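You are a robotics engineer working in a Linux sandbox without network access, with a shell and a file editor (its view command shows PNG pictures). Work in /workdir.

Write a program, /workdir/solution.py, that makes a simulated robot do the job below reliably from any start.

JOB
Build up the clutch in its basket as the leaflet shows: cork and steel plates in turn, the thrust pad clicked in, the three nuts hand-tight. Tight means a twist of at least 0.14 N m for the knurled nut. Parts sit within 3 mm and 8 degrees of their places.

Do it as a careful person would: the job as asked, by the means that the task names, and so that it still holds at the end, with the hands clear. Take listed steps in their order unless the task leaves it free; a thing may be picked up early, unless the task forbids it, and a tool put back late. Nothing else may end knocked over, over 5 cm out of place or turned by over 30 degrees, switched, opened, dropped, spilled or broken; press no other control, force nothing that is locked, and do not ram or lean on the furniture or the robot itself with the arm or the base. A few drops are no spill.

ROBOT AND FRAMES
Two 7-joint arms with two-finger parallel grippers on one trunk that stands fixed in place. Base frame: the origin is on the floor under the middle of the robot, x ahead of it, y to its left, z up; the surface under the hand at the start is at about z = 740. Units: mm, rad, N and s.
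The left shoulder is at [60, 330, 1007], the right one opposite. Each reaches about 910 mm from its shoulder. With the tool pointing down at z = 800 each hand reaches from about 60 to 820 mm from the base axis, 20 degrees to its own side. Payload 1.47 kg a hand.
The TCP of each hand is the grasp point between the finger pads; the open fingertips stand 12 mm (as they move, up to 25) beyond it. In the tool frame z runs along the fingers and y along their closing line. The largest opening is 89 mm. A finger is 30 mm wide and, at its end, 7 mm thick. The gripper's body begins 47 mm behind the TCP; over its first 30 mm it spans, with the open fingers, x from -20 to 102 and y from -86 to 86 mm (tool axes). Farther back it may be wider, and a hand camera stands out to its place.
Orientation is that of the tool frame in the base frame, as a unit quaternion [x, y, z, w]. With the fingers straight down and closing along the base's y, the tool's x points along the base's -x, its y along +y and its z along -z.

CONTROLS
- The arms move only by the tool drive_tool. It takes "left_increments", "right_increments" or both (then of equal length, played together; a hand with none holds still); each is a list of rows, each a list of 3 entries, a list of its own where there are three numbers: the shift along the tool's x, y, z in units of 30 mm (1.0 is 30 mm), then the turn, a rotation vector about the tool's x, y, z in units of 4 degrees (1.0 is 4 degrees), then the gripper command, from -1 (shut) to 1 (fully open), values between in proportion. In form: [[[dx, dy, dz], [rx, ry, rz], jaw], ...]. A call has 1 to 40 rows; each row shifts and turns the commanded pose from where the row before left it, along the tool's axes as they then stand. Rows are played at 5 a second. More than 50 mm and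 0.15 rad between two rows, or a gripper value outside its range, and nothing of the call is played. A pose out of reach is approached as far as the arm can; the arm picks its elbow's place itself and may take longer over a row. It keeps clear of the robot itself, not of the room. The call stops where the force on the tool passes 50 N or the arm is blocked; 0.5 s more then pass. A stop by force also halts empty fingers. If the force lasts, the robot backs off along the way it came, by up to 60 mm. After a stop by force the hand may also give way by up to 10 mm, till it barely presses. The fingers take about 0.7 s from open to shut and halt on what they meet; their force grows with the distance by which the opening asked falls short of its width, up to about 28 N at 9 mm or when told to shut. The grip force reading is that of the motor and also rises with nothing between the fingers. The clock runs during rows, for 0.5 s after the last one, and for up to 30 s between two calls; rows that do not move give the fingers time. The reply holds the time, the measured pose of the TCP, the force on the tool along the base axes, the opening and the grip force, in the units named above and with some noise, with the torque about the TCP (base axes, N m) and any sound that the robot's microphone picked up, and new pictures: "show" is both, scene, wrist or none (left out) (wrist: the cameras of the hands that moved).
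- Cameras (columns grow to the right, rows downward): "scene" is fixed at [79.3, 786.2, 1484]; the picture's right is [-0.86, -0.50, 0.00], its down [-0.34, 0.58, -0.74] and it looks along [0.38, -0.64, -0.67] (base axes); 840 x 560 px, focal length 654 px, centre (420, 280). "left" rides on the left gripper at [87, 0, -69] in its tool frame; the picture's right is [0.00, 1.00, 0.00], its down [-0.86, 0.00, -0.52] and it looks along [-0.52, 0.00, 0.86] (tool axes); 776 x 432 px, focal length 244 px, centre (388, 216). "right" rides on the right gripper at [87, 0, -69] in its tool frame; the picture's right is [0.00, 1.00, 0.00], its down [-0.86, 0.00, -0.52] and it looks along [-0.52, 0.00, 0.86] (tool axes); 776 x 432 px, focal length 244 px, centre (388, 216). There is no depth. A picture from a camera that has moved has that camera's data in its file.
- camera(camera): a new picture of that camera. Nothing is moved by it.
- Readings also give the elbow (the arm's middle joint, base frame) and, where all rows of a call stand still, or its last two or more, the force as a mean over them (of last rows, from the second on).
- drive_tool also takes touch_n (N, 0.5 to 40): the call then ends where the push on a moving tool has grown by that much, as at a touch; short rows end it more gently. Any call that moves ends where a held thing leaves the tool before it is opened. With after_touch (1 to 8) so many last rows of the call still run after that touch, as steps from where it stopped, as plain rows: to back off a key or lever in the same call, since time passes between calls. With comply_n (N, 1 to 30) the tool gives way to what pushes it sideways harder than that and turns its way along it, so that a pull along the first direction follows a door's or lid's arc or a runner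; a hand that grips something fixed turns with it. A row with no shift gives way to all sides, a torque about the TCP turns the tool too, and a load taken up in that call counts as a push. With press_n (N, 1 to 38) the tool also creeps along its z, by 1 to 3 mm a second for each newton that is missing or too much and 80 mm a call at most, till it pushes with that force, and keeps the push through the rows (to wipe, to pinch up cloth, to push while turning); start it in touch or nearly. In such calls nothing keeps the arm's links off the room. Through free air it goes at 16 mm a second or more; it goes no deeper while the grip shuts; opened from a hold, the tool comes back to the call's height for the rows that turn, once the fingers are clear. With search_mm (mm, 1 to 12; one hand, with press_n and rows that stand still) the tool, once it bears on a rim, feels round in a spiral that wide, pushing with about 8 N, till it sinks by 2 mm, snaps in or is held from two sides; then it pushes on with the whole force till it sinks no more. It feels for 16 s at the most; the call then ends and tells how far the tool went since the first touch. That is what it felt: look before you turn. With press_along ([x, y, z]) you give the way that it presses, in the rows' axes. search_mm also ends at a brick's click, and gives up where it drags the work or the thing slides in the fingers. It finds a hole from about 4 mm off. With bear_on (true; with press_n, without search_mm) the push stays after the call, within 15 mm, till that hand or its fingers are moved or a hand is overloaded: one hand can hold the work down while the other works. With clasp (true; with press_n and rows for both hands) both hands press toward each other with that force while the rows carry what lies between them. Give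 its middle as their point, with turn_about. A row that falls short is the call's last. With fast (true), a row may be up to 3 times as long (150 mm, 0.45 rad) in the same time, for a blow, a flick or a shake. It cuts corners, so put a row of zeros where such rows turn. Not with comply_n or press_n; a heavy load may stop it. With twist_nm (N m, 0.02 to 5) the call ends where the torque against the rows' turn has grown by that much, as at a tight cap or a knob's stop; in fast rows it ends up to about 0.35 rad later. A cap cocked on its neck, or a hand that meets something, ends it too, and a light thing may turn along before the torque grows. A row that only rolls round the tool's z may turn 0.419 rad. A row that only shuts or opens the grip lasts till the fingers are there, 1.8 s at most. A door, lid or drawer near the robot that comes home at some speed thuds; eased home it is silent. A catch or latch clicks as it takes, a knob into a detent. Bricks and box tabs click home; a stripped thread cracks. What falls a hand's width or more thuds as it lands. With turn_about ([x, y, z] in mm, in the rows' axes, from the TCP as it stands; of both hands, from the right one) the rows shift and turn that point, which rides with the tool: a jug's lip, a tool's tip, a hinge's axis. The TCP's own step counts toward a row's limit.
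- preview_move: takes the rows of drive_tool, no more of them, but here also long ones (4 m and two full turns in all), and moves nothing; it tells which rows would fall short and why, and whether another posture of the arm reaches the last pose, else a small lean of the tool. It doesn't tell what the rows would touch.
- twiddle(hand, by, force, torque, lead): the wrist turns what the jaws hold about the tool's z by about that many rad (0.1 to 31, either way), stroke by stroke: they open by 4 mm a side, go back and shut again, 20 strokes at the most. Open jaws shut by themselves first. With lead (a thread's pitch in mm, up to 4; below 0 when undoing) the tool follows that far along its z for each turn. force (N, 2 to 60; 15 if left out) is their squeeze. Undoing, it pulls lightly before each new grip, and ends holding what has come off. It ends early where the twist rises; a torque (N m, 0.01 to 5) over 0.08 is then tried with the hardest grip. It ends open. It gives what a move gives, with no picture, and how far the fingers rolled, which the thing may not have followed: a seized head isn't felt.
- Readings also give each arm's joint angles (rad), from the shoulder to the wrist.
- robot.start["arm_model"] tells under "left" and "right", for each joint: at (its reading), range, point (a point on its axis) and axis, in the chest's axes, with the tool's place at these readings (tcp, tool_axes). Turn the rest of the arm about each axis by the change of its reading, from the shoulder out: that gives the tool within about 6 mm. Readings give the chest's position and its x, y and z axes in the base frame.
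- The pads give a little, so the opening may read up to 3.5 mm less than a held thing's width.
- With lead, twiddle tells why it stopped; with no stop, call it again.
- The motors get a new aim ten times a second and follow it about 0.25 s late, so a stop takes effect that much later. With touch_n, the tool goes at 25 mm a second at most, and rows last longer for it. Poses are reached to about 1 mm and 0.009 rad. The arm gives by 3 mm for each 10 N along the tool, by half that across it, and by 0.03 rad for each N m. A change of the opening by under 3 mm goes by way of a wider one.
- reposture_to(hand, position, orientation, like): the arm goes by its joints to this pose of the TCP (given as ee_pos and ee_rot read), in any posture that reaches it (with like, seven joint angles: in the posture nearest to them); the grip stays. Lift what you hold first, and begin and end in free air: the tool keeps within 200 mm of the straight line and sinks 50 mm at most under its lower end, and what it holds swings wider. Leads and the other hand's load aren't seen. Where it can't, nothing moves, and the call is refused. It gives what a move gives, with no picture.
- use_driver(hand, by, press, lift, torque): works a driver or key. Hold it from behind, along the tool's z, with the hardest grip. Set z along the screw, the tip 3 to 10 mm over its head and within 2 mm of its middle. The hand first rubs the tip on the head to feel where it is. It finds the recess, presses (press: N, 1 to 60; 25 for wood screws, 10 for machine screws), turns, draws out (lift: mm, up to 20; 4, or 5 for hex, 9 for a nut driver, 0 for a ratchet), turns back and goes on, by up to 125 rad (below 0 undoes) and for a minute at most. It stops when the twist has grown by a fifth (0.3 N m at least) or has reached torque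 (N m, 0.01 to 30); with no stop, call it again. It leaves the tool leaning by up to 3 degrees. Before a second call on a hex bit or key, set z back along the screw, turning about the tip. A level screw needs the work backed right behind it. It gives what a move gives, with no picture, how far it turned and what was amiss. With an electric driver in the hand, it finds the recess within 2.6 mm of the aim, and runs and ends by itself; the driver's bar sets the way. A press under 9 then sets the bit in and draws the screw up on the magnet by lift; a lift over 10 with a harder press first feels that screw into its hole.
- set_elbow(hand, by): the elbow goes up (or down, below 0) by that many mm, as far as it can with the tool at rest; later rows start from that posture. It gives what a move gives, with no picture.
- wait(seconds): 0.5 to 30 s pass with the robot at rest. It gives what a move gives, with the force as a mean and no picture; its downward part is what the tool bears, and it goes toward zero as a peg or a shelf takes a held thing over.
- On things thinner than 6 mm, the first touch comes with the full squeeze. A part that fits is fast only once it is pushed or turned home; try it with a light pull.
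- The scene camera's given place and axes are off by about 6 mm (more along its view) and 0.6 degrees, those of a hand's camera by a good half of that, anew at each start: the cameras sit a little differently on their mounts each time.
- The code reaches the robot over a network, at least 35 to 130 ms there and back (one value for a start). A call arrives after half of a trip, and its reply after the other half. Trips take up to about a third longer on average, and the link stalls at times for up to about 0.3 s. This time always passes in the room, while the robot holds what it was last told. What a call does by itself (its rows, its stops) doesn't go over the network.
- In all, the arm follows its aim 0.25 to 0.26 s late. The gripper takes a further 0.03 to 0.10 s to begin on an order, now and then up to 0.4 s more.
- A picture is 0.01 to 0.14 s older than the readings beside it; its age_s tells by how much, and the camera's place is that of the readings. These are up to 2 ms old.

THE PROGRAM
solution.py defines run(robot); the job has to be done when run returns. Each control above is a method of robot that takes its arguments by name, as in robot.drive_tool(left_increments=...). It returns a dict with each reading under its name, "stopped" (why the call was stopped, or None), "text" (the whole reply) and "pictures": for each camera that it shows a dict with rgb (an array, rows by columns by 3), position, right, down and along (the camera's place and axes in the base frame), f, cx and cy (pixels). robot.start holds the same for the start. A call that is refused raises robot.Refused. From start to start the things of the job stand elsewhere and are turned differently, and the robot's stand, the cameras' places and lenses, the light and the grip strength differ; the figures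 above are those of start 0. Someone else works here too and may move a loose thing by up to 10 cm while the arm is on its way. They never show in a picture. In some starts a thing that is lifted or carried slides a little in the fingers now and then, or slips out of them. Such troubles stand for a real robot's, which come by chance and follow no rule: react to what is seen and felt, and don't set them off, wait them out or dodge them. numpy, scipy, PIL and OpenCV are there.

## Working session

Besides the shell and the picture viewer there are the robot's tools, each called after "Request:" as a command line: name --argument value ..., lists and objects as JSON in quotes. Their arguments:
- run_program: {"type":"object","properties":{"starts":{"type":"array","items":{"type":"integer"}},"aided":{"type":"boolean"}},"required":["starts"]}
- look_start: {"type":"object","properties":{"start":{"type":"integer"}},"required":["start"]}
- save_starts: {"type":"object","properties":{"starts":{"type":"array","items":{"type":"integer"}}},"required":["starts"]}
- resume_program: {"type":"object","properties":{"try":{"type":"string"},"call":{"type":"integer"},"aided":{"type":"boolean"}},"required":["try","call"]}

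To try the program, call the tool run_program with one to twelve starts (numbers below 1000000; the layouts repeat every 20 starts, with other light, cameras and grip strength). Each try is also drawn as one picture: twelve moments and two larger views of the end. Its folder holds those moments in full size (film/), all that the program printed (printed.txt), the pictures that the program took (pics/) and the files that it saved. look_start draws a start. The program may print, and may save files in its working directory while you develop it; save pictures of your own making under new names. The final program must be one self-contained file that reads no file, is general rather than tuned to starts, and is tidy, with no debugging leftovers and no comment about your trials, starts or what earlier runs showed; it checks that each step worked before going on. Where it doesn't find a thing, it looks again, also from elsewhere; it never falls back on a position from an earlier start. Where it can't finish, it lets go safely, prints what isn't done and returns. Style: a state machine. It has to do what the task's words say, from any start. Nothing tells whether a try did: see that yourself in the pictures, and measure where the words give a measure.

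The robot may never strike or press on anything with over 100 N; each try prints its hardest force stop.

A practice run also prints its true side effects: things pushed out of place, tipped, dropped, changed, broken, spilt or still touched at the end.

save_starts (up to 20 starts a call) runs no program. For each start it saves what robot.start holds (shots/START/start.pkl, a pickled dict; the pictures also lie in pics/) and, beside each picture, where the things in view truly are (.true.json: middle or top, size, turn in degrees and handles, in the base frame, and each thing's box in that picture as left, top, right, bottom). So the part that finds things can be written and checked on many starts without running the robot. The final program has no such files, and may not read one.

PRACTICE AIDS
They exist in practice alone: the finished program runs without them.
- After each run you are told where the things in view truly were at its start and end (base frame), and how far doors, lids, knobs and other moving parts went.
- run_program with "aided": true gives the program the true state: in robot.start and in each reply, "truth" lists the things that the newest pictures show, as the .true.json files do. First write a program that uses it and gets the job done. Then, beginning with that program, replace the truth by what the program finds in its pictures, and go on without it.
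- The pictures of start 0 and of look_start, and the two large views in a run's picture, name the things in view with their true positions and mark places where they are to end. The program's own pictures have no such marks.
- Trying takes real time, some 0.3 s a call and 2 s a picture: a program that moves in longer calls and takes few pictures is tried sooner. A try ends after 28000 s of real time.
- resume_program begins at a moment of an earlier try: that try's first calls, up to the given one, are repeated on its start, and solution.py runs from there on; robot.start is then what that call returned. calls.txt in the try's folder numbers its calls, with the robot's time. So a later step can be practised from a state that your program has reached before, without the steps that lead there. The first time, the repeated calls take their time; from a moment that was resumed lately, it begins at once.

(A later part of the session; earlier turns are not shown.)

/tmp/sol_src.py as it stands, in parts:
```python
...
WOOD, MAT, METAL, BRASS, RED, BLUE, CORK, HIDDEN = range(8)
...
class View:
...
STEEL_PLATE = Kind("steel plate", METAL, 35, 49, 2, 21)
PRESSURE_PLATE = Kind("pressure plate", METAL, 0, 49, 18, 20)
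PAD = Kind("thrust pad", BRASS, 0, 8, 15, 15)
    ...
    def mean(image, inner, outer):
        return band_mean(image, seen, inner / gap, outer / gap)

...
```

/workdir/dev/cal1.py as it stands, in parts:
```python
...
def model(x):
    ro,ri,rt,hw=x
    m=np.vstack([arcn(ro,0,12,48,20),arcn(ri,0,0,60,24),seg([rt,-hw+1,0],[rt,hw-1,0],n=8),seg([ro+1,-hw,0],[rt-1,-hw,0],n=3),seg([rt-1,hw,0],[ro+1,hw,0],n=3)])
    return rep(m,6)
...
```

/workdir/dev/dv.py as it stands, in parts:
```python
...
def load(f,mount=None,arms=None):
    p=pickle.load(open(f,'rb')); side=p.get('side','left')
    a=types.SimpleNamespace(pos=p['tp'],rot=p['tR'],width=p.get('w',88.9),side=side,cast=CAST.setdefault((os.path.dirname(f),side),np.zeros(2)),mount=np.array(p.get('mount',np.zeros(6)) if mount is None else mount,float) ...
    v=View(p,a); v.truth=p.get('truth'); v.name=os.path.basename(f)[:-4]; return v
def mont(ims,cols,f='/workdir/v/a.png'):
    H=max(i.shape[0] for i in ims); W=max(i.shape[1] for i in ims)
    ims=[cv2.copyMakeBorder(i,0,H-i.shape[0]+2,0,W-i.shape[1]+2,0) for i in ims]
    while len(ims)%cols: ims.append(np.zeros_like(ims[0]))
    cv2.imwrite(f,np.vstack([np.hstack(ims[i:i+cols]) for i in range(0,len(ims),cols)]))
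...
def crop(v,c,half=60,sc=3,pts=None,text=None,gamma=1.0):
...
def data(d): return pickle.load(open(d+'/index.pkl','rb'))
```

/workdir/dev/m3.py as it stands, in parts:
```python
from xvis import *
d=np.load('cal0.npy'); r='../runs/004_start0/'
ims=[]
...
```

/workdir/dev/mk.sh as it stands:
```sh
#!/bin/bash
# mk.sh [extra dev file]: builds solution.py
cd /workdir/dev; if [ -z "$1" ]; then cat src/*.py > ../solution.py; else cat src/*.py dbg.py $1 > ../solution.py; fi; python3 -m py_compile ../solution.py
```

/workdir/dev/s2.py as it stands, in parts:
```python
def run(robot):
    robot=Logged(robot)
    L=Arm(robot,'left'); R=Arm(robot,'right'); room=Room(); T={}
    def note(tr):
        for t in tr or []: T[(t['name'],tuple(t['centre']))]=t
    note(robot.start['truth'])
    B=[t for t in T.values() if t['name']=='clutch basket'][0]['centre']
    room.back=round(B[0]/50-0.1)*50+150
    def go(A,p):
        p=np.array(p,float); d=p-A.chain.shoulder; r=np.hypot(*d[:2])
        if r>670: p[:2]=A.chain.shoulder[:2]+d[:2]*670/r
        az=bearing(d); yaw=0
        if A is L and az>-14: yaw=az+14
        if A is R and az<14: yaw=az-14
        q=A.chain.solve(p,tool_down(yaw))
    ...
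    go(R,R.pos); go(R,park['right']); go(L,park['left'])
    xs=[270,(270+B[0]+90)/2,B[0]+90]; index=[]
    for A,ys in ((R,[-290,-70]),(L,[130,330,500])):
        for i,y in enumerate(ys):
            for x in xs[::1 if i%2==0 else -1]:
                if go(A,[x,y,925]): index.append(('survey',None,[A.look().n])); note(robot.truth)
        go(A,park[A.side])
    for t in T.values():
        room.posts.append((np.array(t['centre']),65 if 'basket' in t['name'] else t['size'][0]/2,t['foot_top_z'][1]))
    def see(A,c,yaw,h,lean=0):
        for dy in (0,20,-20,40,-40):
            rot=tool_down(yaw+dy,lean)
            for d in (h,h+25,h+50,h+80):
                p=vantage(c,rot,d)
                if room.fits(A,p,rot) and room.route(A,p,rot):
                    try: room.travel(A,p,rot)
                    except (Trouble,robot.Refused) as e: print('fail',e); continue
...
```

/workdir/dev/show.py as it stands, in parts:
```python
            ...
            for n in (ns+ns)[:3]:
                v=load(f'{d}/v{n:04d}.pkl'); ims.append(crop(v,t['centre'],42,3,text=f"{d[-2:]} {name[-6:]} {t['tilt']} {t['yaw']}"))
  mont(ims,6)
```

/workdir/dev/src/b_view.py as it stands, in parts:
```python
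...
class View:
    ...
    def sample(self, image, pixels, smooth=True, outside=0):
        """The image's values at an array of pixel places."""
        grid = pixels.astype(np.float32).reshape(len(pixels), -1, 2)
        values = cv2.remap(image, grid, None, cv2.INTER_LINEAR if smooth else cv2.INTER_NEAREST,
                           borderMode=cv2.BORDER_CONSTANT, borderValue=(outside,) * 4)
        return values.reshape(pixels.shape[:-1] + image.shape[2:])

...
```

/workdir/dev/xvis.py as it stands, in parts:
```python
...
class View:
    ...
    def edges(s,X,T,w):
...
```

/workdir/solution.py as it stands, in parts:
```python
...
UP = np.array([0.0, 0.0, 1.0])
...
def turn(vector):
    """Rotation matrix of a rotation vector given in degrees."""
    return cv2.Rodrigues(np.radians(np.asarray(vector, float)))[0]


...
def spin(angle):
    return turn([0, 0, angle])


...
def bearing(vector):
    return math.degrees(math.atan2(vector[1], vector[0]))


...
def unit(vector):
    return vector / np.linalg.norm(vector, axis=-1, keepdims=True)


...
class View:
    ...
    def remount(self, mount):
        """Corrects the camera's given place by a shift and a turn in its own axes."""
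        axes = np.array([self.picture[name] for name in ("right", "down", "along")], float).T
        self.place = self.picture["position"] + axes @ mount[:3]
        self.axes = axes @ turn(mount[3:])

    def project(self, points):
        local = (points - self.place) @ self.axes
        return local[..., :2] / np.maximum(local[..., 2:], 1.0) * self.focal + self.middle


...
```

View /workdir/v/a.png

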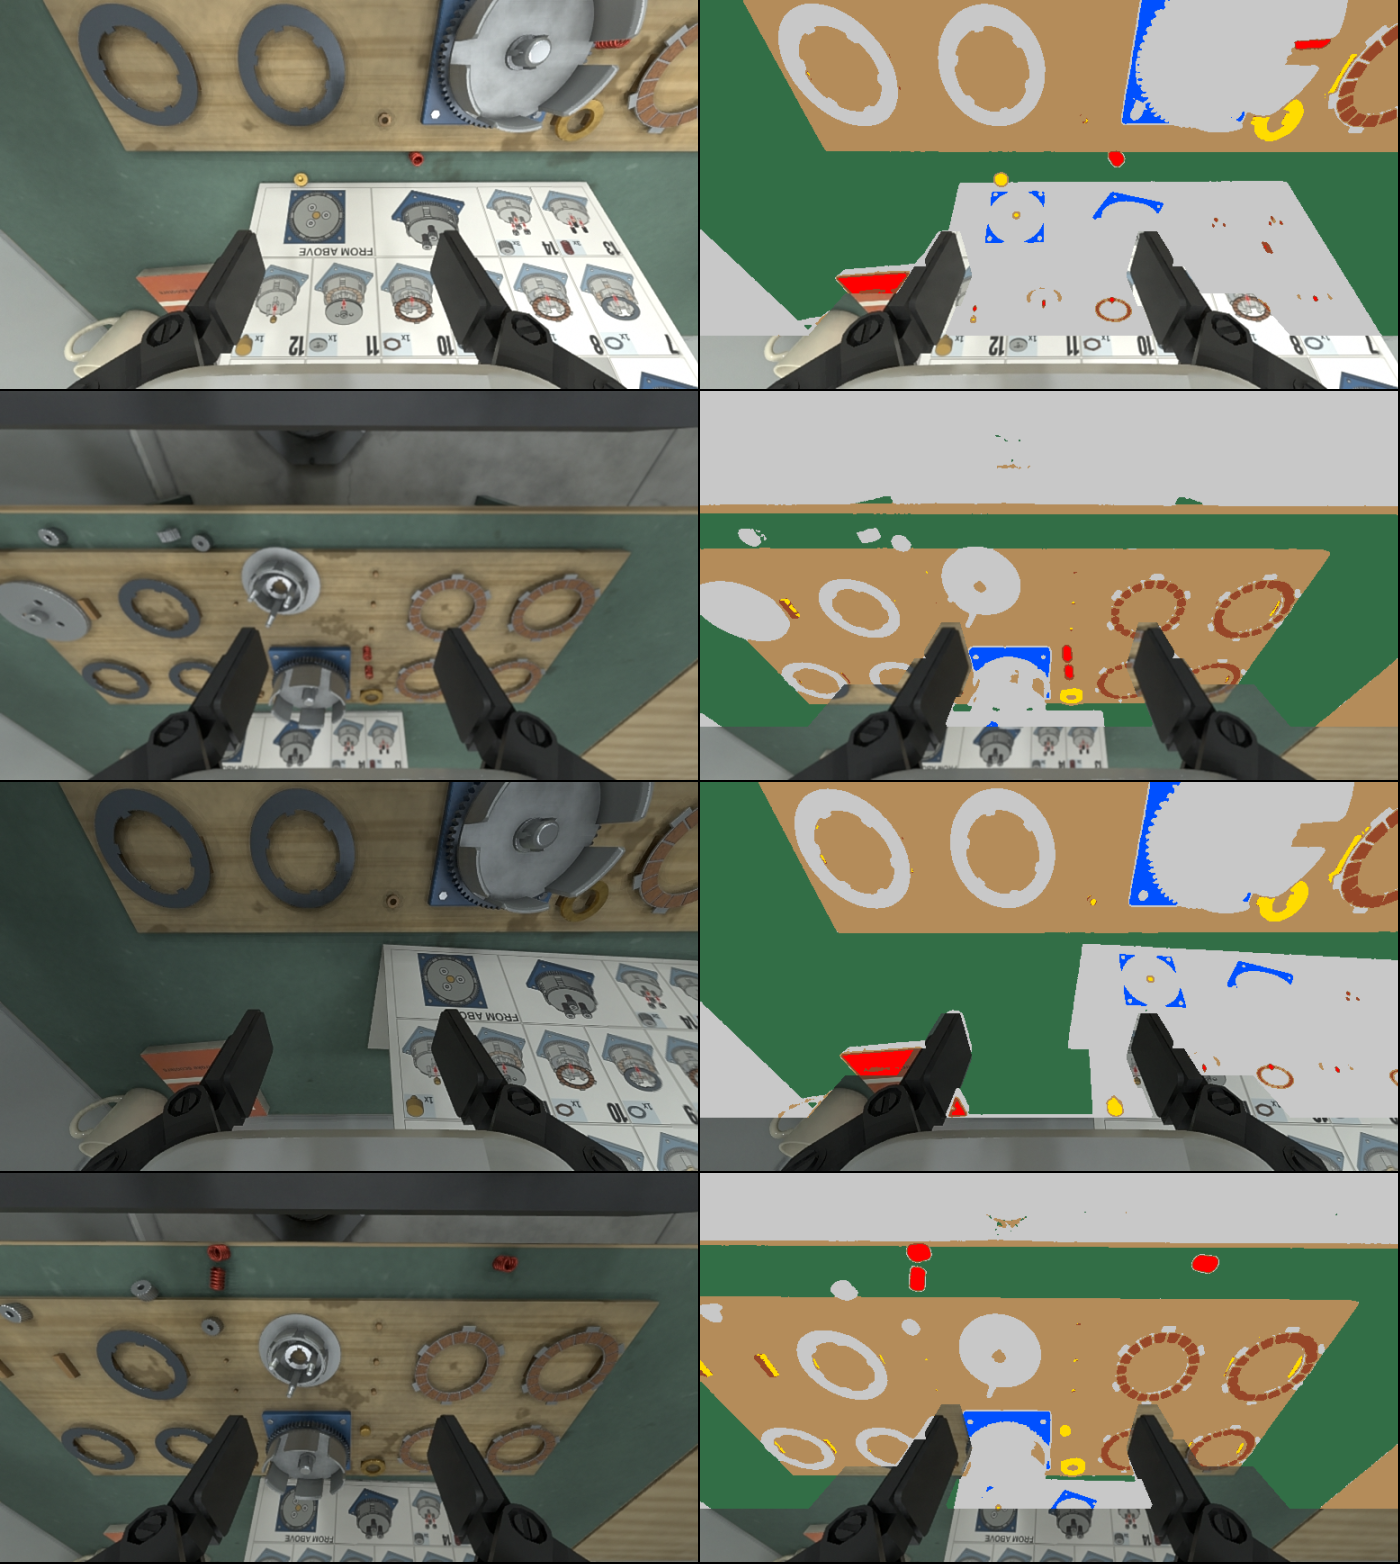

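```bash
cd /workdir/dev
cat > src/d_fit.py <<'EOF'

# ---------------------------------------------------------------- measuring by edges


class Pose(namedtuple("Pose", "pos rot")):
    """The middle of a part's underside, and its axes."""

    @property
    def yaw(self):
        return bearing(self.rot[:, 0])

    @property
    def axis(self):
        return self.rot[:, 2]

    @property
    def tilt(self):
        return math.degrees(math.acos(np.clip(self.rot[2, 2], -1, 1)))

    def point(self, local):
        return local @ self.rot.T + self.pos

    def moved(self, change):
        """Shifted by the first three entries, spun by the fourth, tipped by the last two."""
        change = np.r_[change, np.zeros(6 - len(change))]
        return Pose(self.pos + change[:3], self.rot @ turn(change[[4, 5, 3]]))

    def within(self, pos, rot):
        """This pose in the given frame."""
        return Pose(rot.T @ (self.pos - pos), rot.T @ self.rot)

    def beyond(self, pos, rot):
        """This pose, given in that frame, in the base frame."""
        return Pose(rot @ self.pos + pos, rot @ self.rot)


# An edge model has a row per sample: the point, the edge's direction, the height of the wall
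# that falls away to its right (below 0: to its left), and the radius of a post whose outline it is.


def arc(radius, z, wall, start=0, end=360, centre=(0, 0), gap=2.0):
    count = max(2, round(math.radians(end - start) * radius / gap))
    angles = np.radians(start + (end - start) * (np.arange(count) + 0.5) / count)
    return np.array([(centre[0] + radius * c, centre[1] + radius * s, z, -s, c, 0, wall, 0)
                     for c, s in zip(np.cos(angles), np.sin(angles))])


def line(start, end, wall, bulge=0, gap=0.7):
    way = np.subtract(end, start)
    count = max(2, round(np.linalg.norm(way) / gap))
    return np.array([(*(start + way * (i + 0.5) / count), *unit(way), wall, bulge) for i in range(count)])


def flanks(inner, outer, half_width, z, wall):
    """The two sides of a tab that points along x; with a wall below 0, of a slot."""
    return np.vstack([line((inner, side * half_width, z), (outer, side * half_width, z), -side * wall)
                      for side in (1, -1)])


def post(x, radius, low, high):
    return np.vstack([line((x, 0, low), (x, 0, high), 0, side * radius, 1.5) for side in (1, -1)])


def repeat(count, *pieces, first=0):
    rows = np.vstack(pieces)
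    turns = [spin(first + 360 * i / count).T for i in range(count)]
    return np.vstack([np.c_[rows[:, :3] @ t, rows[:, 3:6] @ t, rows[:, 6:]] for t in turns])


def edge_points(view, model, pose):
    """Where a model's edges lie in the base frame, as seen from this view."""
    points, ways = pose.point(model[:, :3]), model[:, 3:6] @ pose.rot.T
    if model[:, 7].any():
        points = points + model[:, 7:] * unit(np.cross(ways, view.place - points))
    return points, ways


def edge_pixels(view, model, pose):
    """A model's edge pixels, their normals, and which of them show as one clean edge."""
    points, ways = edge_points(view, model, pose)
    pixels = view.project(points)
    along = unit(view.project(points + 0.1 * ways) - pixels)
    normals = np.c_[along[:, 1], -along[:, 0]]
    facing = (np.cross(ways, pose.axis) * (view.place - points)).sum(1) * model[:, 6] > 0
    foot = view.project(points - np.abs(model[:, 6:7]) * pose.axis)
    wall = np.abs(((foot - pixels) * normals).sum(1)) * facing
    free = view.sample(view.covered, pixels, smooth=False, outside=1) == 0
    return pixels, normals, free & ((wall < 0.7) | (wall > 4))


def find_edges(view, image, pixels, normals, reach):
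    """The strongest edge within reach along each normal: how far off it is, and how strong."""
    steps = np.arange(-reach - 0.75, reach + 0.76, 0.25)
    profile = view.sample(image, pixels[:, None] + normals[:, None] * steps[:, None])
    slope = np.linalg.norm((profile[:, 4:] - profile[:, :-4]).reshape(len(pixels), len(steps) - 4, -1), axis=2)
    before, here, after = slope[:, :-2], slope[:, 1:-1], slope[:, 2:]
    steps = steps[3:-3]
    peaks = here * (here >= before) * (here >= after)
    best = np.arange(len(pixels)), np.argmax(peaks * np.exp(-(steps / (1.2 * reach)) ** 2), axis=1)
    bend = np.minimum(before[best] - 2 * here[best] + after[best], -1e-6)
    return steps[best[1]] + 0.125 * np.clip((before[best] - after[best]) / bend, -2, 2), peaks[best]


def fit(views, model, pose, reaches, tipping=False, images=None, calibrate=False):
    """Moves a model onto the pictures' edges. Gives the pose and the share of edges that agree."""
    count, share = 6 if tipping else 4, 0.0
    for reach in reaches:
        marks, tried = [], 0
        for view, image in zip(views, images or [view.shades for view in views]):
            pixels, normals, clean = edge_pixels(view, model, pose)
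            offsets, strength = find_edges(view, image, pixels, normals, reach)
            good = clean & (strength > 4)
            marks.append((view, model[good], (pixels + normals * offsets[:, None])[good], normals[good]))
            tried += clean.sum()
        if sum(len(mark[1]) for mark in marks) < 20:
            return pose, 0.0

        def misses(change):
            moved, parts = pose.moved(change[:count]), [0.05 * change]
            for view, rows, pixels, normals in marks:
                if calibrate:
                    view.remount(view.arm.mount + change[count:])
                parts.append(((view.project(edge_points(view, rows, moved)[0]) - pixels) * normals).sum(1))
            return np.concatenate(parts)

        best = least_squares(misses, np.zeros(count + 6 * calibrate), loss="soft_l1",
                             f_scale=0.15 * reach, xtol=1e-3, ftol=1e-4)
        share = (np.abs(misses(best.x)[len(best.x):]) < 0.7).sum() / tried
        pose = pose.moved(best.x[:count])
        if calibrate:
            views[0].arm.mount = views[0].arm.mount + best.x[count:]
    return pose, share


def edge_score(views, model, pose):
    """How well a model's edges show in the pictures at this pose, from 0 to 1."""
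    scores = []
    for view in views:
        pixels, normals, clean = edge_pixels(view, model, pose)
        sides = view.sample(view.shades, pixels[:, None] + normals[:, None] * np.array([[1.0], [-1.0]]))
        contrast = np.linalg.norm(sides[:, 0] - sides[:, 1], axis=1)[clean]
        scores.append(contrast / (contrast + 20))
    scores = np.concatenate(scores)
    return scores.mean() if len(scores) else 0.0


def scan(views, model, pose, changes):
    """The best of several poses near a given one."""
    return max((pose.moved(change) for change in changes), key=lambda p: edge_score(views, model, p))


def spins(start, end, step=1.5):
    return [(0, 0, 0, angle) for angle in np.arange(start, end, step)]

EOF
cat > t.py <<'EOF'
from dv import *
def steel(ro=49,ri=35,rt=31.6,hw=4,z=2):
    a=np.degrees(np.arcsin((hw+1)/ri))
    rings=np.vstack([arc(ro,z,z),repeat(6,arc(ri,z,-z,a,60-a))])
    teeth=repeat(6,flanks(rt+.5,ri-.7,hw,z,z),line((rt,-hw+.7,z),(rt,hw-.7,z),-z,gap=1.5))
    return rings,teeth
def mask(v,cl): return cv2.GaussianBlur(np.isin(v.colours,cl).astype(np.float32)*100,(0,0),1)
out={}
for d in ('../runs/012_start27','../runs/012_start35'):
    idx,T=data(d)
    for a,t,ns in idx:
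        if a!='cal': continue
        V=[load(f'{d}/v{n:04d}.pkl') for n in ns]
        for v in V: v.arm=V[0].arm
        t0=time.time(); rings,teeth=steel(); pose=Pose(np.array(t['centre'])+[2,-2,-1],np.eye(3))
        pose,sh=fit(V,np.vstack([arc(49,1,0),arc(35,1,0)]),pose,(10,6,3),images=[mask(v,[METAL]) for v in V],calibrate=True)
        print(pose.pos,sh,V[0].arm.mount)
        pose=scan(V,teeth,pose,spins(0,60))
        pose,sh=fit(V,np.vstack([rings,teeth]),pose,(2.5,1.5,1.5),calibrate=True)
        print(d[-2:],V[0].arm.side,pose.pos,round(pose.yaw,2),t['centre'],t['yaw']%60,round(sh,2),V[0].arm.mount,round(time.time()-t0,1))
        out[d,V[0].arm.side]=V[0].arm.mount
        for v in V:
            p,s=fit([v],np.vstack([rings,teeth]),pose,(1.5,1.5)); print('    ',p.pos-pose.pos,round(p.yaw-pose.yaw,2),round(s,2))
        for nm,m in (('outer',arc(49,2,2)),('inner',repeat(6,arc(35,2,-2,9,51))),('tip',repeat(6,line((31.6,-3,2),(31.6,3,2),-2))),('fl',repeat(6,line((32.1,4,2),(34.3,4,2),-2))),('fl2',repeat(6,line((32.1,-4,2),(34.3,-4,2),2)))):
            o=[]
            for v in V:
                u,n,c=edge_pixels(v,m,pose); off,st=find_edges(v,v.shades,u,n,2); X,W=edge_points(v,m,pose); k=((v.project(X+np.cross(W,UP))-u)*n).sum(1); o+=list((off/k)[c&(st>4)])
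            print('  ',nm,np.median(o).round(2),end='')
        print()
pickle.dump(out,open('mounts.pkl','wb'))
EOF
python3 t.py
```

```text
[ 364.46 -119.52  759.3 ] 0.48200757575757575 [-0.31  2.33  2.06 -0.11  0.43 -0.14]
27 right [ 364.43 -119.58  759.31] 42.15 [365.0, -120.0, 761.0] 42.0 0.92 [-0.31  2.93  0.91 -0.08  0.5  -0.25] 0.7
     [0.21 0.05 0.03] -0.08 0.96
     [ 0.18  0.11 -0.68] 0.02 0.95
     [-0.06 -0.02 -0.34] -0.03 0.95
     [-0.15 -0.1   0.09] -0.08 0.97
     [0.08 0.14 0.41] -0.05 0.97
     [-0.28 -0.05  0.09] 0.07 0.97
     [ 0.08 -0.05 -0.01] 0.09 0.96
     [ 0.08 -0.21  0.22] 0.02 0.98
   outer 0.01   inner -0.06   tip 0.17   fl 0.03   fl2 -0.02
[ 365.01 -120.38  760.33] 0.4659090909090909 [-0.54 -0.42  2.05 -0.2  -0.15  0.17]
27 left [ 364.95 -120.42  759.84] 41.63 [365.0, -120.0, 761.0] 42.0 0.96 [-0.66  0.17  1.22 -0.07 -0.12  0.2 ] 0.6
     [-0.13 -0.09 -0.12] -0.14 0.97
     [ 0.21  0.03 -0.24] 0.02 0.93
     [ 0.3   0.16 -0.32] 0.06 1.0
     [0.06 0.03 0.07] -0.05 0.98
     [-0.1  -0.04 -0.1 ] 0.1 1.0
     [ 0.16 -0.    0.2 ] -0.13 0.99
     [ 0.06 -0.04  0.3 ] -0.24 0.96
     [-0.05 -0.02 -0.05] 0.18 0.98
   outer 0.0   inner -0.12   tip 0.12   fl -0.0   fl2 -0.01
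[ 322.3  -114.5   759.22] 0.5487689393939394 [-2.06  2.04 -2.72 -0.51  0.14 -0.04]
35 right [ 322.16 -114.56  758.82] 42.08 [323.0, -115.0, 761.0] 42.0 0.94 [-2.12  2.49 -3.61 -0.46  0.16  0.06] 0.6
     [0.04 0.06 0.18] -0.06 0.95
     [ 0.18 -0.11 -0.07] 0.07 0.97
     [-0.04  0.13  0.29] 0.14 0.96
     [-0.04  0.21  0.24] 0.07 0.94
     [-0.03  0.08 -0.4 ] 0.01 0.93
     [-0.04 -0.04 -0.17] -0.25 0.98
     [-0.22 -0.21  0.07] -0.01 0.96
     [ 0.21  0.12 -0.06] -0.05 0.99
   outer -0.01   inner 0.0   tip 0.19   fl 0.05   fl2 -0.08
[ 323.14 -115.26  760.76] 0.49573863636363635 [ 3.49 -1.87  4.33  0.1  -0.08  0.5 ]
35 left [ 323.03 -115.29  760.24] 41.43 [323.0, -115.0, 761.0] 42.0 0.96 [ 3.14 -1.58  3.5   0.13  0.04  0.49] 0.6
     [-0.02 -0.03  0.02] -0.09 0.96
     [ 0.18 -0.22 -0.07] 0.02 0.97
     [ 0.25 -0.   -0.89] 0.08 1.0
     [0.02 0.03 0.01] 0.03 0.98
     [-0.19  0.06  0.01] 0.08 0.98
     [-0.13  0.06 -0.27] -0.16 0.99
     [0.11 0.08 0.04] -0.06 0.95
     [0.24 0.15 0.18] 0.1 0.98
   outer -0.02   inner -0.03   tip 0.24   fl 0.03   fl2 -0.02
```

```bash
cd /workdir/dev && cat >> dv.py <<'EOF'
def views_of(d,name,k=0):
    idx,T=data(d); M=pickle.load(open('/workdir/dev/mounts.pkl','rb')); out=[]
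    for a,t,ns in idx:
        if a==name and ns:
            V=[load(f'{d}/v{n:04d}.pkl') for n in ns]
            for v in V: v.arm.mount=M[d,v.arm.side]; v.remount(v.arm.mount)
            out.append((t,V))
    return out
def truth_pose(t): return Pose(np.array([*t['centre'][:2],t['foot_top_z'][0]],float),spin(t['yaw']))
def offs(V,pose,parts,reach=2):
    for nm,m in parts.items():
        o=[];S=[]
        for v in V:
            u,n,c=edge_pixels(v,m,pose); off,st=find_edges(v,v.shades,u,n,reach); X,W=edge_points(v,m,pose)
            d=np.cross(W,UP) if not m[:,7].any() else np.sign(m[:,7:])*unit(np.cross(W,v.place-X))
            k=((v.project(X+d)-u)*n).sum(1); o+=list((off/k)[c&(st>4)]); S+=list(st[c])
        if o: print('  %s %.2f (iqr %.2f, n %d/%d, st %.0f)'%(nm,np.median(o),np.subtract(*np.percentile(o,[75,25])),len(o),len(S),np.median(S)),end='')
    print()
def over(v,model,pose,half=110,sc=2.3,c=None,**k):
    u,n,ok=edge_pixels(v,model,pose); return crop(v,pose.point(model[:,:3].mean(0)) if c is None else c,half,sc,edge_points(v,model,pose)[0][ok],**k)
EOF
cat > t.py <<'EOF'
from dv import *
hub=dict(flange=arc(49,3.5,3.5),din=arc(27.5,24.5,-21),dout=arc(30.5,24.5,3),land=repeat(6,arc(34,21.5,18,11,49)),fl=repeat(6,flanks(31,33.5,4.75,22,-18)),boss=arc(16,12,8),bore=repeat(3,arc(9.5,12,-12,25,95,gap=1)),stop=repeat(3,arc(3,58,13,centre=(21,0),gap=1),first=60),shank=repeat(3,post(21,4,30,44),first=60),thread=repeat(3,post(21,3,47,57),first=60))
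bas=dict(rout=repeat(6,arc(55,64,30,12,48)),rin=repeat(6,arc(52,64,-30,12,48)),slot=repeat(6,flanks(52,54.5,9.5,64,-30)),base=repeat(4,line((62,-60,12),(62,-35,12),12,gap=2),line((62,35,12),(62,60,12),12,gap=2)),shaft=arc(8,55,10,gap=1),keys=repeat(3,flanks(9.5,12,2.5,45,8),line((12,-2.5,45),(12,2.5,45),8)))
pp=dict(out=arc(49,6,6),holes=repeat(3,arc(4.6,6,-6,centre=(21,0),gap=1),first=60),boss=arc(8.5,18,12,gap=1),bore=arc(3,18,-8,gap=1))
ims=[]
for d in ('../runs/012_start27','../runs/012_start35'):
  for name,P in (('clutch hub',hub),('clutch basket',bas),('pressure plate',pp)):
    t,V=views_of(d,name)[0]; pose=truth_pose(t); M=np.vstack(list(P.values()))
    if 'press' in name:
        pose=Pose(np.array(t['centre'])-[0,0,9.],pose.rot)
        pose,s=fit(V,arc(49,3,0),pose,(12,6,3),True,images=[cv2.GaussianBlur((v.colours==METAL).astype(np.float32)*100,(0,0),1) for v in V])
    pose,s=fit(V,M,pose,(3,2,1.5),'press' in name); print(name,pose.pos,round(pose.yaw,1),round(pose.tilt,1),t['centre'],t['yaw'],round(s,2)); offs(V,pose,P)
    if d[-1]=='7': ims+=[over(v,M,pose,105,3) for v in V]
mont(ims,3)
EOF
python3 t.py
```

```text
clutch hub [326.97  43.52 751.38] 168.3 0.0 [327.0, 44.0, 781.0] 169.0 0.75
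  flange -0.11 (iqr 0.30, n 460/462, st 23)  din 0.28 (iqr 0.27, n 228/231, st 36)  dout 0.04 (iqr 0.60, n 228/263, st 9)  land 0.21 (iqr 0.47, n 149/159, st 11)  fl 0.03 (iqr 0.47, n 134/140, st 13)  boss 0.13 (iqr 0.39, n 91/99, st 26)  bore -0.03 (iqr 0.23, n 86/86, st 35)  stop -0.18 (iqr 0.42, n 138/153, st 12)  shank -0.01 (iqr 0.52, n 153/162, st 16)  thread 0.03 (iqr 0.40, n 114/126, st 12)
clutch basket [499.89  69.64 752.93] -90.4 0.0 [500.0, 70.0, 784.0] -90.0 0.56
  rout -0.02 (iqr 0.51, n 306/306, st 27)  rin 0.31 (iqr 0.72, n 214/229, st 23)  slot 0.03 (iqr 0.65, n 87/96, st 13)  base -0.18 (iqr 0.83, n 237/288, st 15)  shaft 0.07 (iqr 0.74, n 108/111, st 22)  keys 0.32 (iqr 1.14, n 55/69, st 12)
pressure plate [ 369.61 -278.95  755.42] 95.9 1.9 [370.0, -279.0, 763.0] 96.0 0.83
  out -0.01 (iqr 0.32, n 462/462, st 45)  holes -0.05 (iqr 0.38, n 142/142, st 71)  boss -0.28 (iqr 1.03, n 123/133, st 17)  bore 0.22 (iqr 0.36, n 40/40, st 70)
clutch hub [306.19  74.56 751.69] -70.6 0.0 [306.0, 75.0, 781.0] -70.0 0.72
  flange -0.19 (iqr 0.28, n 457/462, st 27)  din 0.47 (iqr 0.28, n 224/230, st 46)  dout 0.07 (iqr 0.59, n 245/259, st 13)  land 0.12 (iqr 0.58, n 153/156, st 16)  fl 0.01 (iqr 0.48, n 129/132, st 16)  boss 0.13 (iqr 0.47, n 96/100, st 34)  bore 0.10 (iqr 0.43, n 93/93, st 46)  stop -0.12 (iqr 0.50, n 142/153, st 15)  shank 0.08 (iqr 0.37, n 158/162, st 17)  thread 0.12 (iqr 0.47, n 119/126, st 16)
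clutch basket [458.17  74.55 753.31] -90.6 0.0 [458.0, 75.0, 784.0] -90.0 0.57
  rout -0.05 (iqr 0.31, n 306/306, st 30)  rin 0.47 (iqr 0.47, n 212/235, st 22)  slot 0.09 (iqr 0.92, n 103/112, st 17)  base -0.36 (iqr 0.58, n 234/288, st 16)  shaft 0.11 (iqr 0.92, n 112/114, st 26)  keys 0.06 (iqr 0.77, n 62/76, st 13)
pressure plate [ 260.36 -331.62  749.08] 137.7 8.8 [261.0, -333.0, 757.0] 138.0 0.81
  out 0.10 (iqr 0.25, n 404/404, st 46)  holes -0.14 (iqr 0.35, n 154/154, st 88)  boss -0.51 (iqr 1.26, n 128/128, st 19)  bore 0.48 (iqr 0.70, n 41/41, st 56)
```

View /workdir/v/a.png

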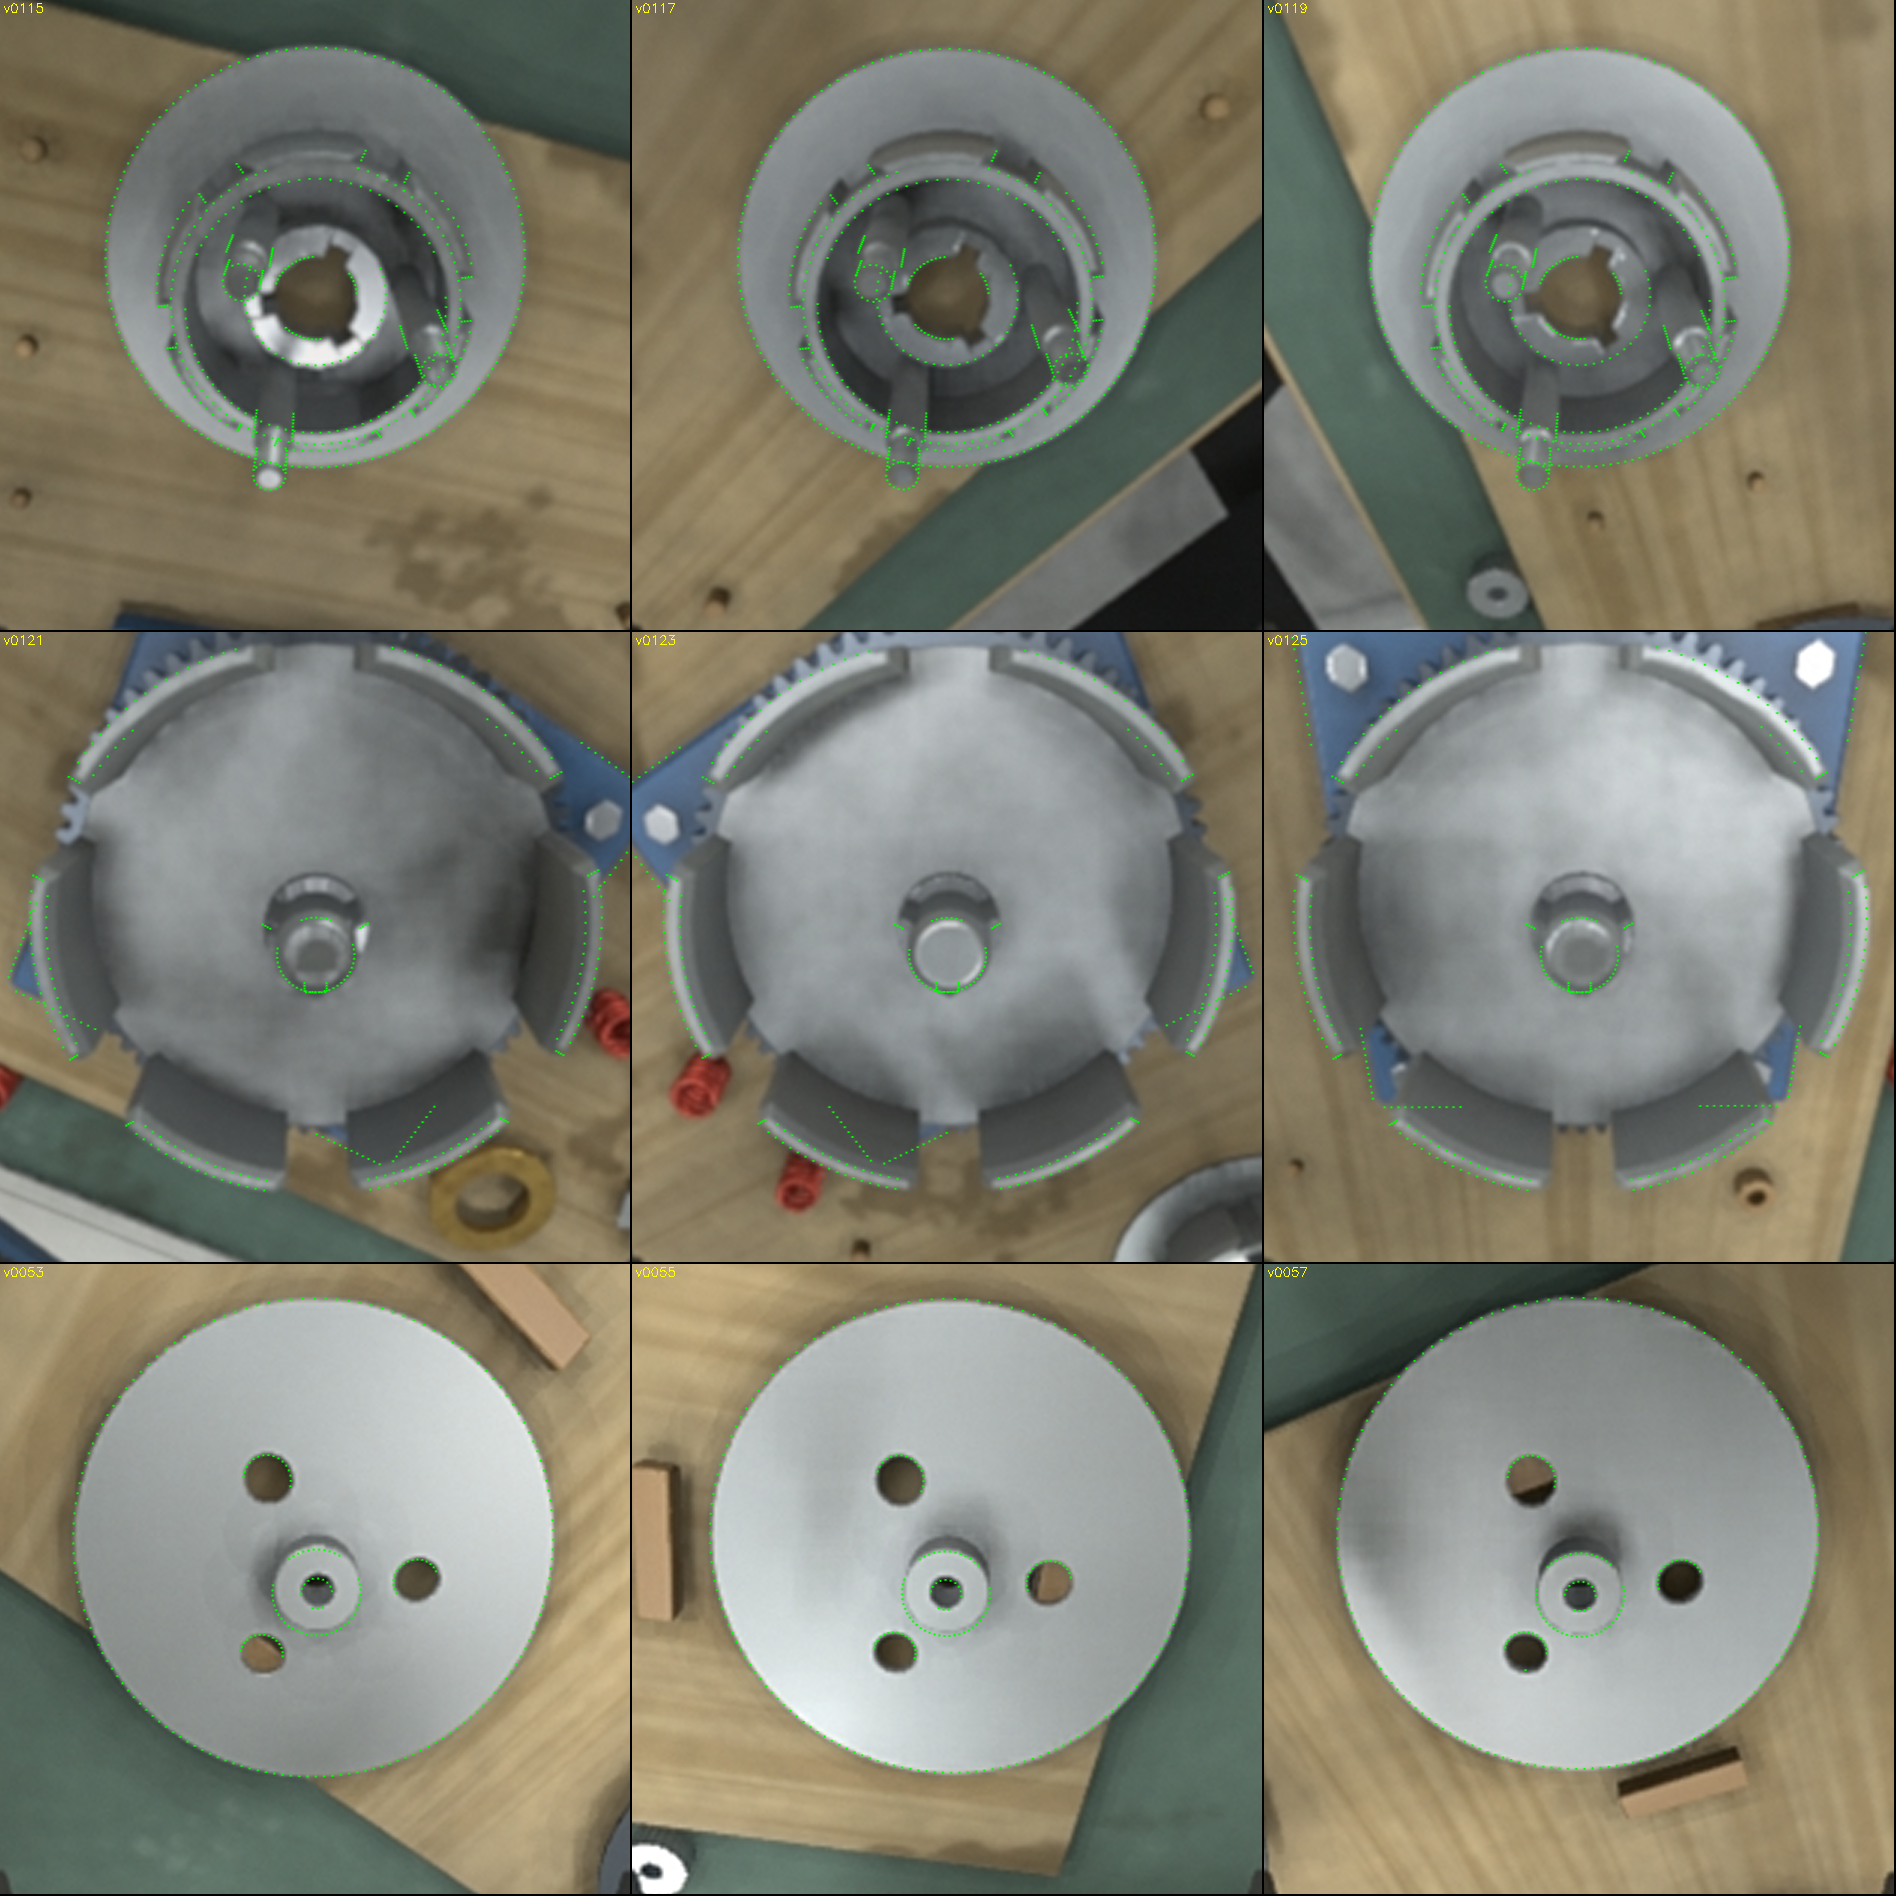

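```bash
cd /workdir/dev && cat > t.py <<'EOF'
from dv import *
D=('../runs/012_start27','../runs/012_start35')
cal=np.load('cal0.npy')[:6]
def sets(name,old):
    S=[(truth_pose(t) if 'press' not in name else Pose(np.array([369.6,-278.95,755.4]) if '27' in d else np.array([260.4,-331.6,749.1]),spin(t['yaw'])),V) for d in D for t,V in views_of(d,name)]
    if old: S.append((old[0],[load(f,cal) for f in sorted(glob.glob(old[1]))]))
    return S
def dims(S,make,x,tipping=False,reaches=(2,1.5,1.5,1.5)):
    x=np.array(x,float); poses=[p for p,V in S]; n=6 if tipping else 4
    if tipping: poses=[fit(V,arc(49,3,0),p,(12,6,3),True,images=[cv2.GaussianBlur((v.colours==METAL).astype(np.float32)*100,(0,0),1) for v in V])[0] for p,V in S]
    for r in reaches:
        M=make(x); poses=[fit(V,M,p,(3,r),tipping)[0] for p,(_,V) in zip(poses,S)]; marks=[]
        for i,(p,(_,V)) in enumerate(zip(poses,S)):
            for v in V:
                u,nn,c=edge_pixels(v,M,p); o,st=find_edges(v,v.shades,u,nn,r); marks.append((i,v,c&(st>5),u+nn*o[:,None],nn))
        def res(y):
            m=make(y[:len(x)]); P=[p.moved(y[len(x)+n*i:len(x)+n*i+n]) for i,p in enumerate(poses)]
            return np.concatenate([((v.project(edge_points(v,m,P[i])[0])-u)*nn).sum(1)[c] for i,v,c,u,nn in marks]+[0.3*(y[:len(x)]-x)])
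        y=least_squares(res,np.r_[x,np.zeros(n*len(S))],loss='soft_l1',f_scale=.25,max_nfev=8).x; poses=[p.moved(y[len(x)+n*i:len(x)+n*i+n]) for i,p in enumerate(poses)]; x=y[:len(x)]
    print(x,[(p.pos,round(p.yaw,1),round(p.tilt,1)) for p in poses]); return x,poses
def A(r,z,w,r0,*a,**k):
    m=arc(r0,z,w,*a,**k); c=np.array(k.get('centre',(0,0))); m[:,:2]=c+(m[:,:2]-c)*r/r0; return m
hub=lambda x:np.vstack([A(x[0],3.5,3.5,49),A(x[1],x[2],-21,28),A(x[3],x[2],3,30.5),repeat(6,A(x[4],x[5],18,34,11,49),flanks(31,33.5,x[6],x[5],-18)),A(x[7],x[8],8,16),repeat(3,A(x[9],x[8],-12,9.5,25,95,gap=1),flanks(10,12,x[10],x[8],-12)),repeat(3,A(x[11],x[12],13,3,centre=(x[13],0),gap=1),post(x[13],x[14],30,44),post(x[13],x[15],47,56),first=60)])
dims(sets('clutch hub',(Pose(np.array([397.4,69.5,752]),spin(-70)),'../runs/006_start0/hub?.pkl')),hub,[49,28,24.5,30.5,34,21.5,4.75,16,12,9.5,3,3,58,21,4,3])
bas=lambda x:np.vstack([repeat(6,A(x[0],x[1],30,55,12,48),A(x[2],x[1],-30,52,12,48),flanks(52,54.5,x[3],x[1],-30),A(x[4],x[5],0,51,14,46)),repeat(4,line((x[6],-60,12),(x[6],-35,12),12,gap=2),line((x[6],35,12),(x[6],60,12),12,gap=2)),A(x[7],x[8],10,8,gap=1)])
S=sets('clutch basket',(Pose(np.array([549.4,69.5,752]),spin(-90)),'../runs/006_start0/bas?.pkl'))
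x,P=dims(S,bas,[55,64,52.3,9.5,50.75,34,62,8,55])
pp=lambda x:np.vstack([A(x[0],6,6,49),repeat(3,A(x[1],x[7],-6,4.6,centre=(x[2],0),gap=1),first=60),A(x[3],x[4],12,8.5,gap=1),A(x[5],x[6],-8,3,gap=1)])
dims(sets('pressure plate',None),pp,[49,4.6,21,8.5,18,3,18,6],True)
ims=[crop(v,P[2].point(np.array([0,0,45.])),34,5.5,gamma=.8) for v in S[2][1]]+[crop(S[1][1][0],P[1].point(np.array([0,0,45.])),34,5.5,gamma=.8)]
mont(ims,4)
EOF
python3 t.py
```

```text
[48.63 27.69 24.93 30.25 33.8  22.42  4.74 15.87 12.78  9.48  2.49  2.81 57.63 20.99  3.96  3.04] [(array([327.01,  43.51, 751.55]), 168.2, 0.0), (array([306.2 ,  74.57, 752.05]), -70.6, 0.0), (array([397.53,  69.5 , 751.5 ]), -69.8, 0.0)]
[54.84 64.64 52.55  9.82 50.94 34.37 61.59  8.03 56.01] [(array([499.95,  69.57, 752.08]), -90.5, 0.0), (array([458.19,  74.56, 752.65]), -90.6, 0.0), (array([549.66,  69.68, 751.34]), -89.8, 0.0)]
[48.96  4.49 21.13  8.27 15.29  3.19 16.38  5.46] [(array([ 369.6 , -278.92,  755.66]), 95.9, 2.2), (array([ 260.32, -331.75,  749.34]), 137.7, 9.4)]
```

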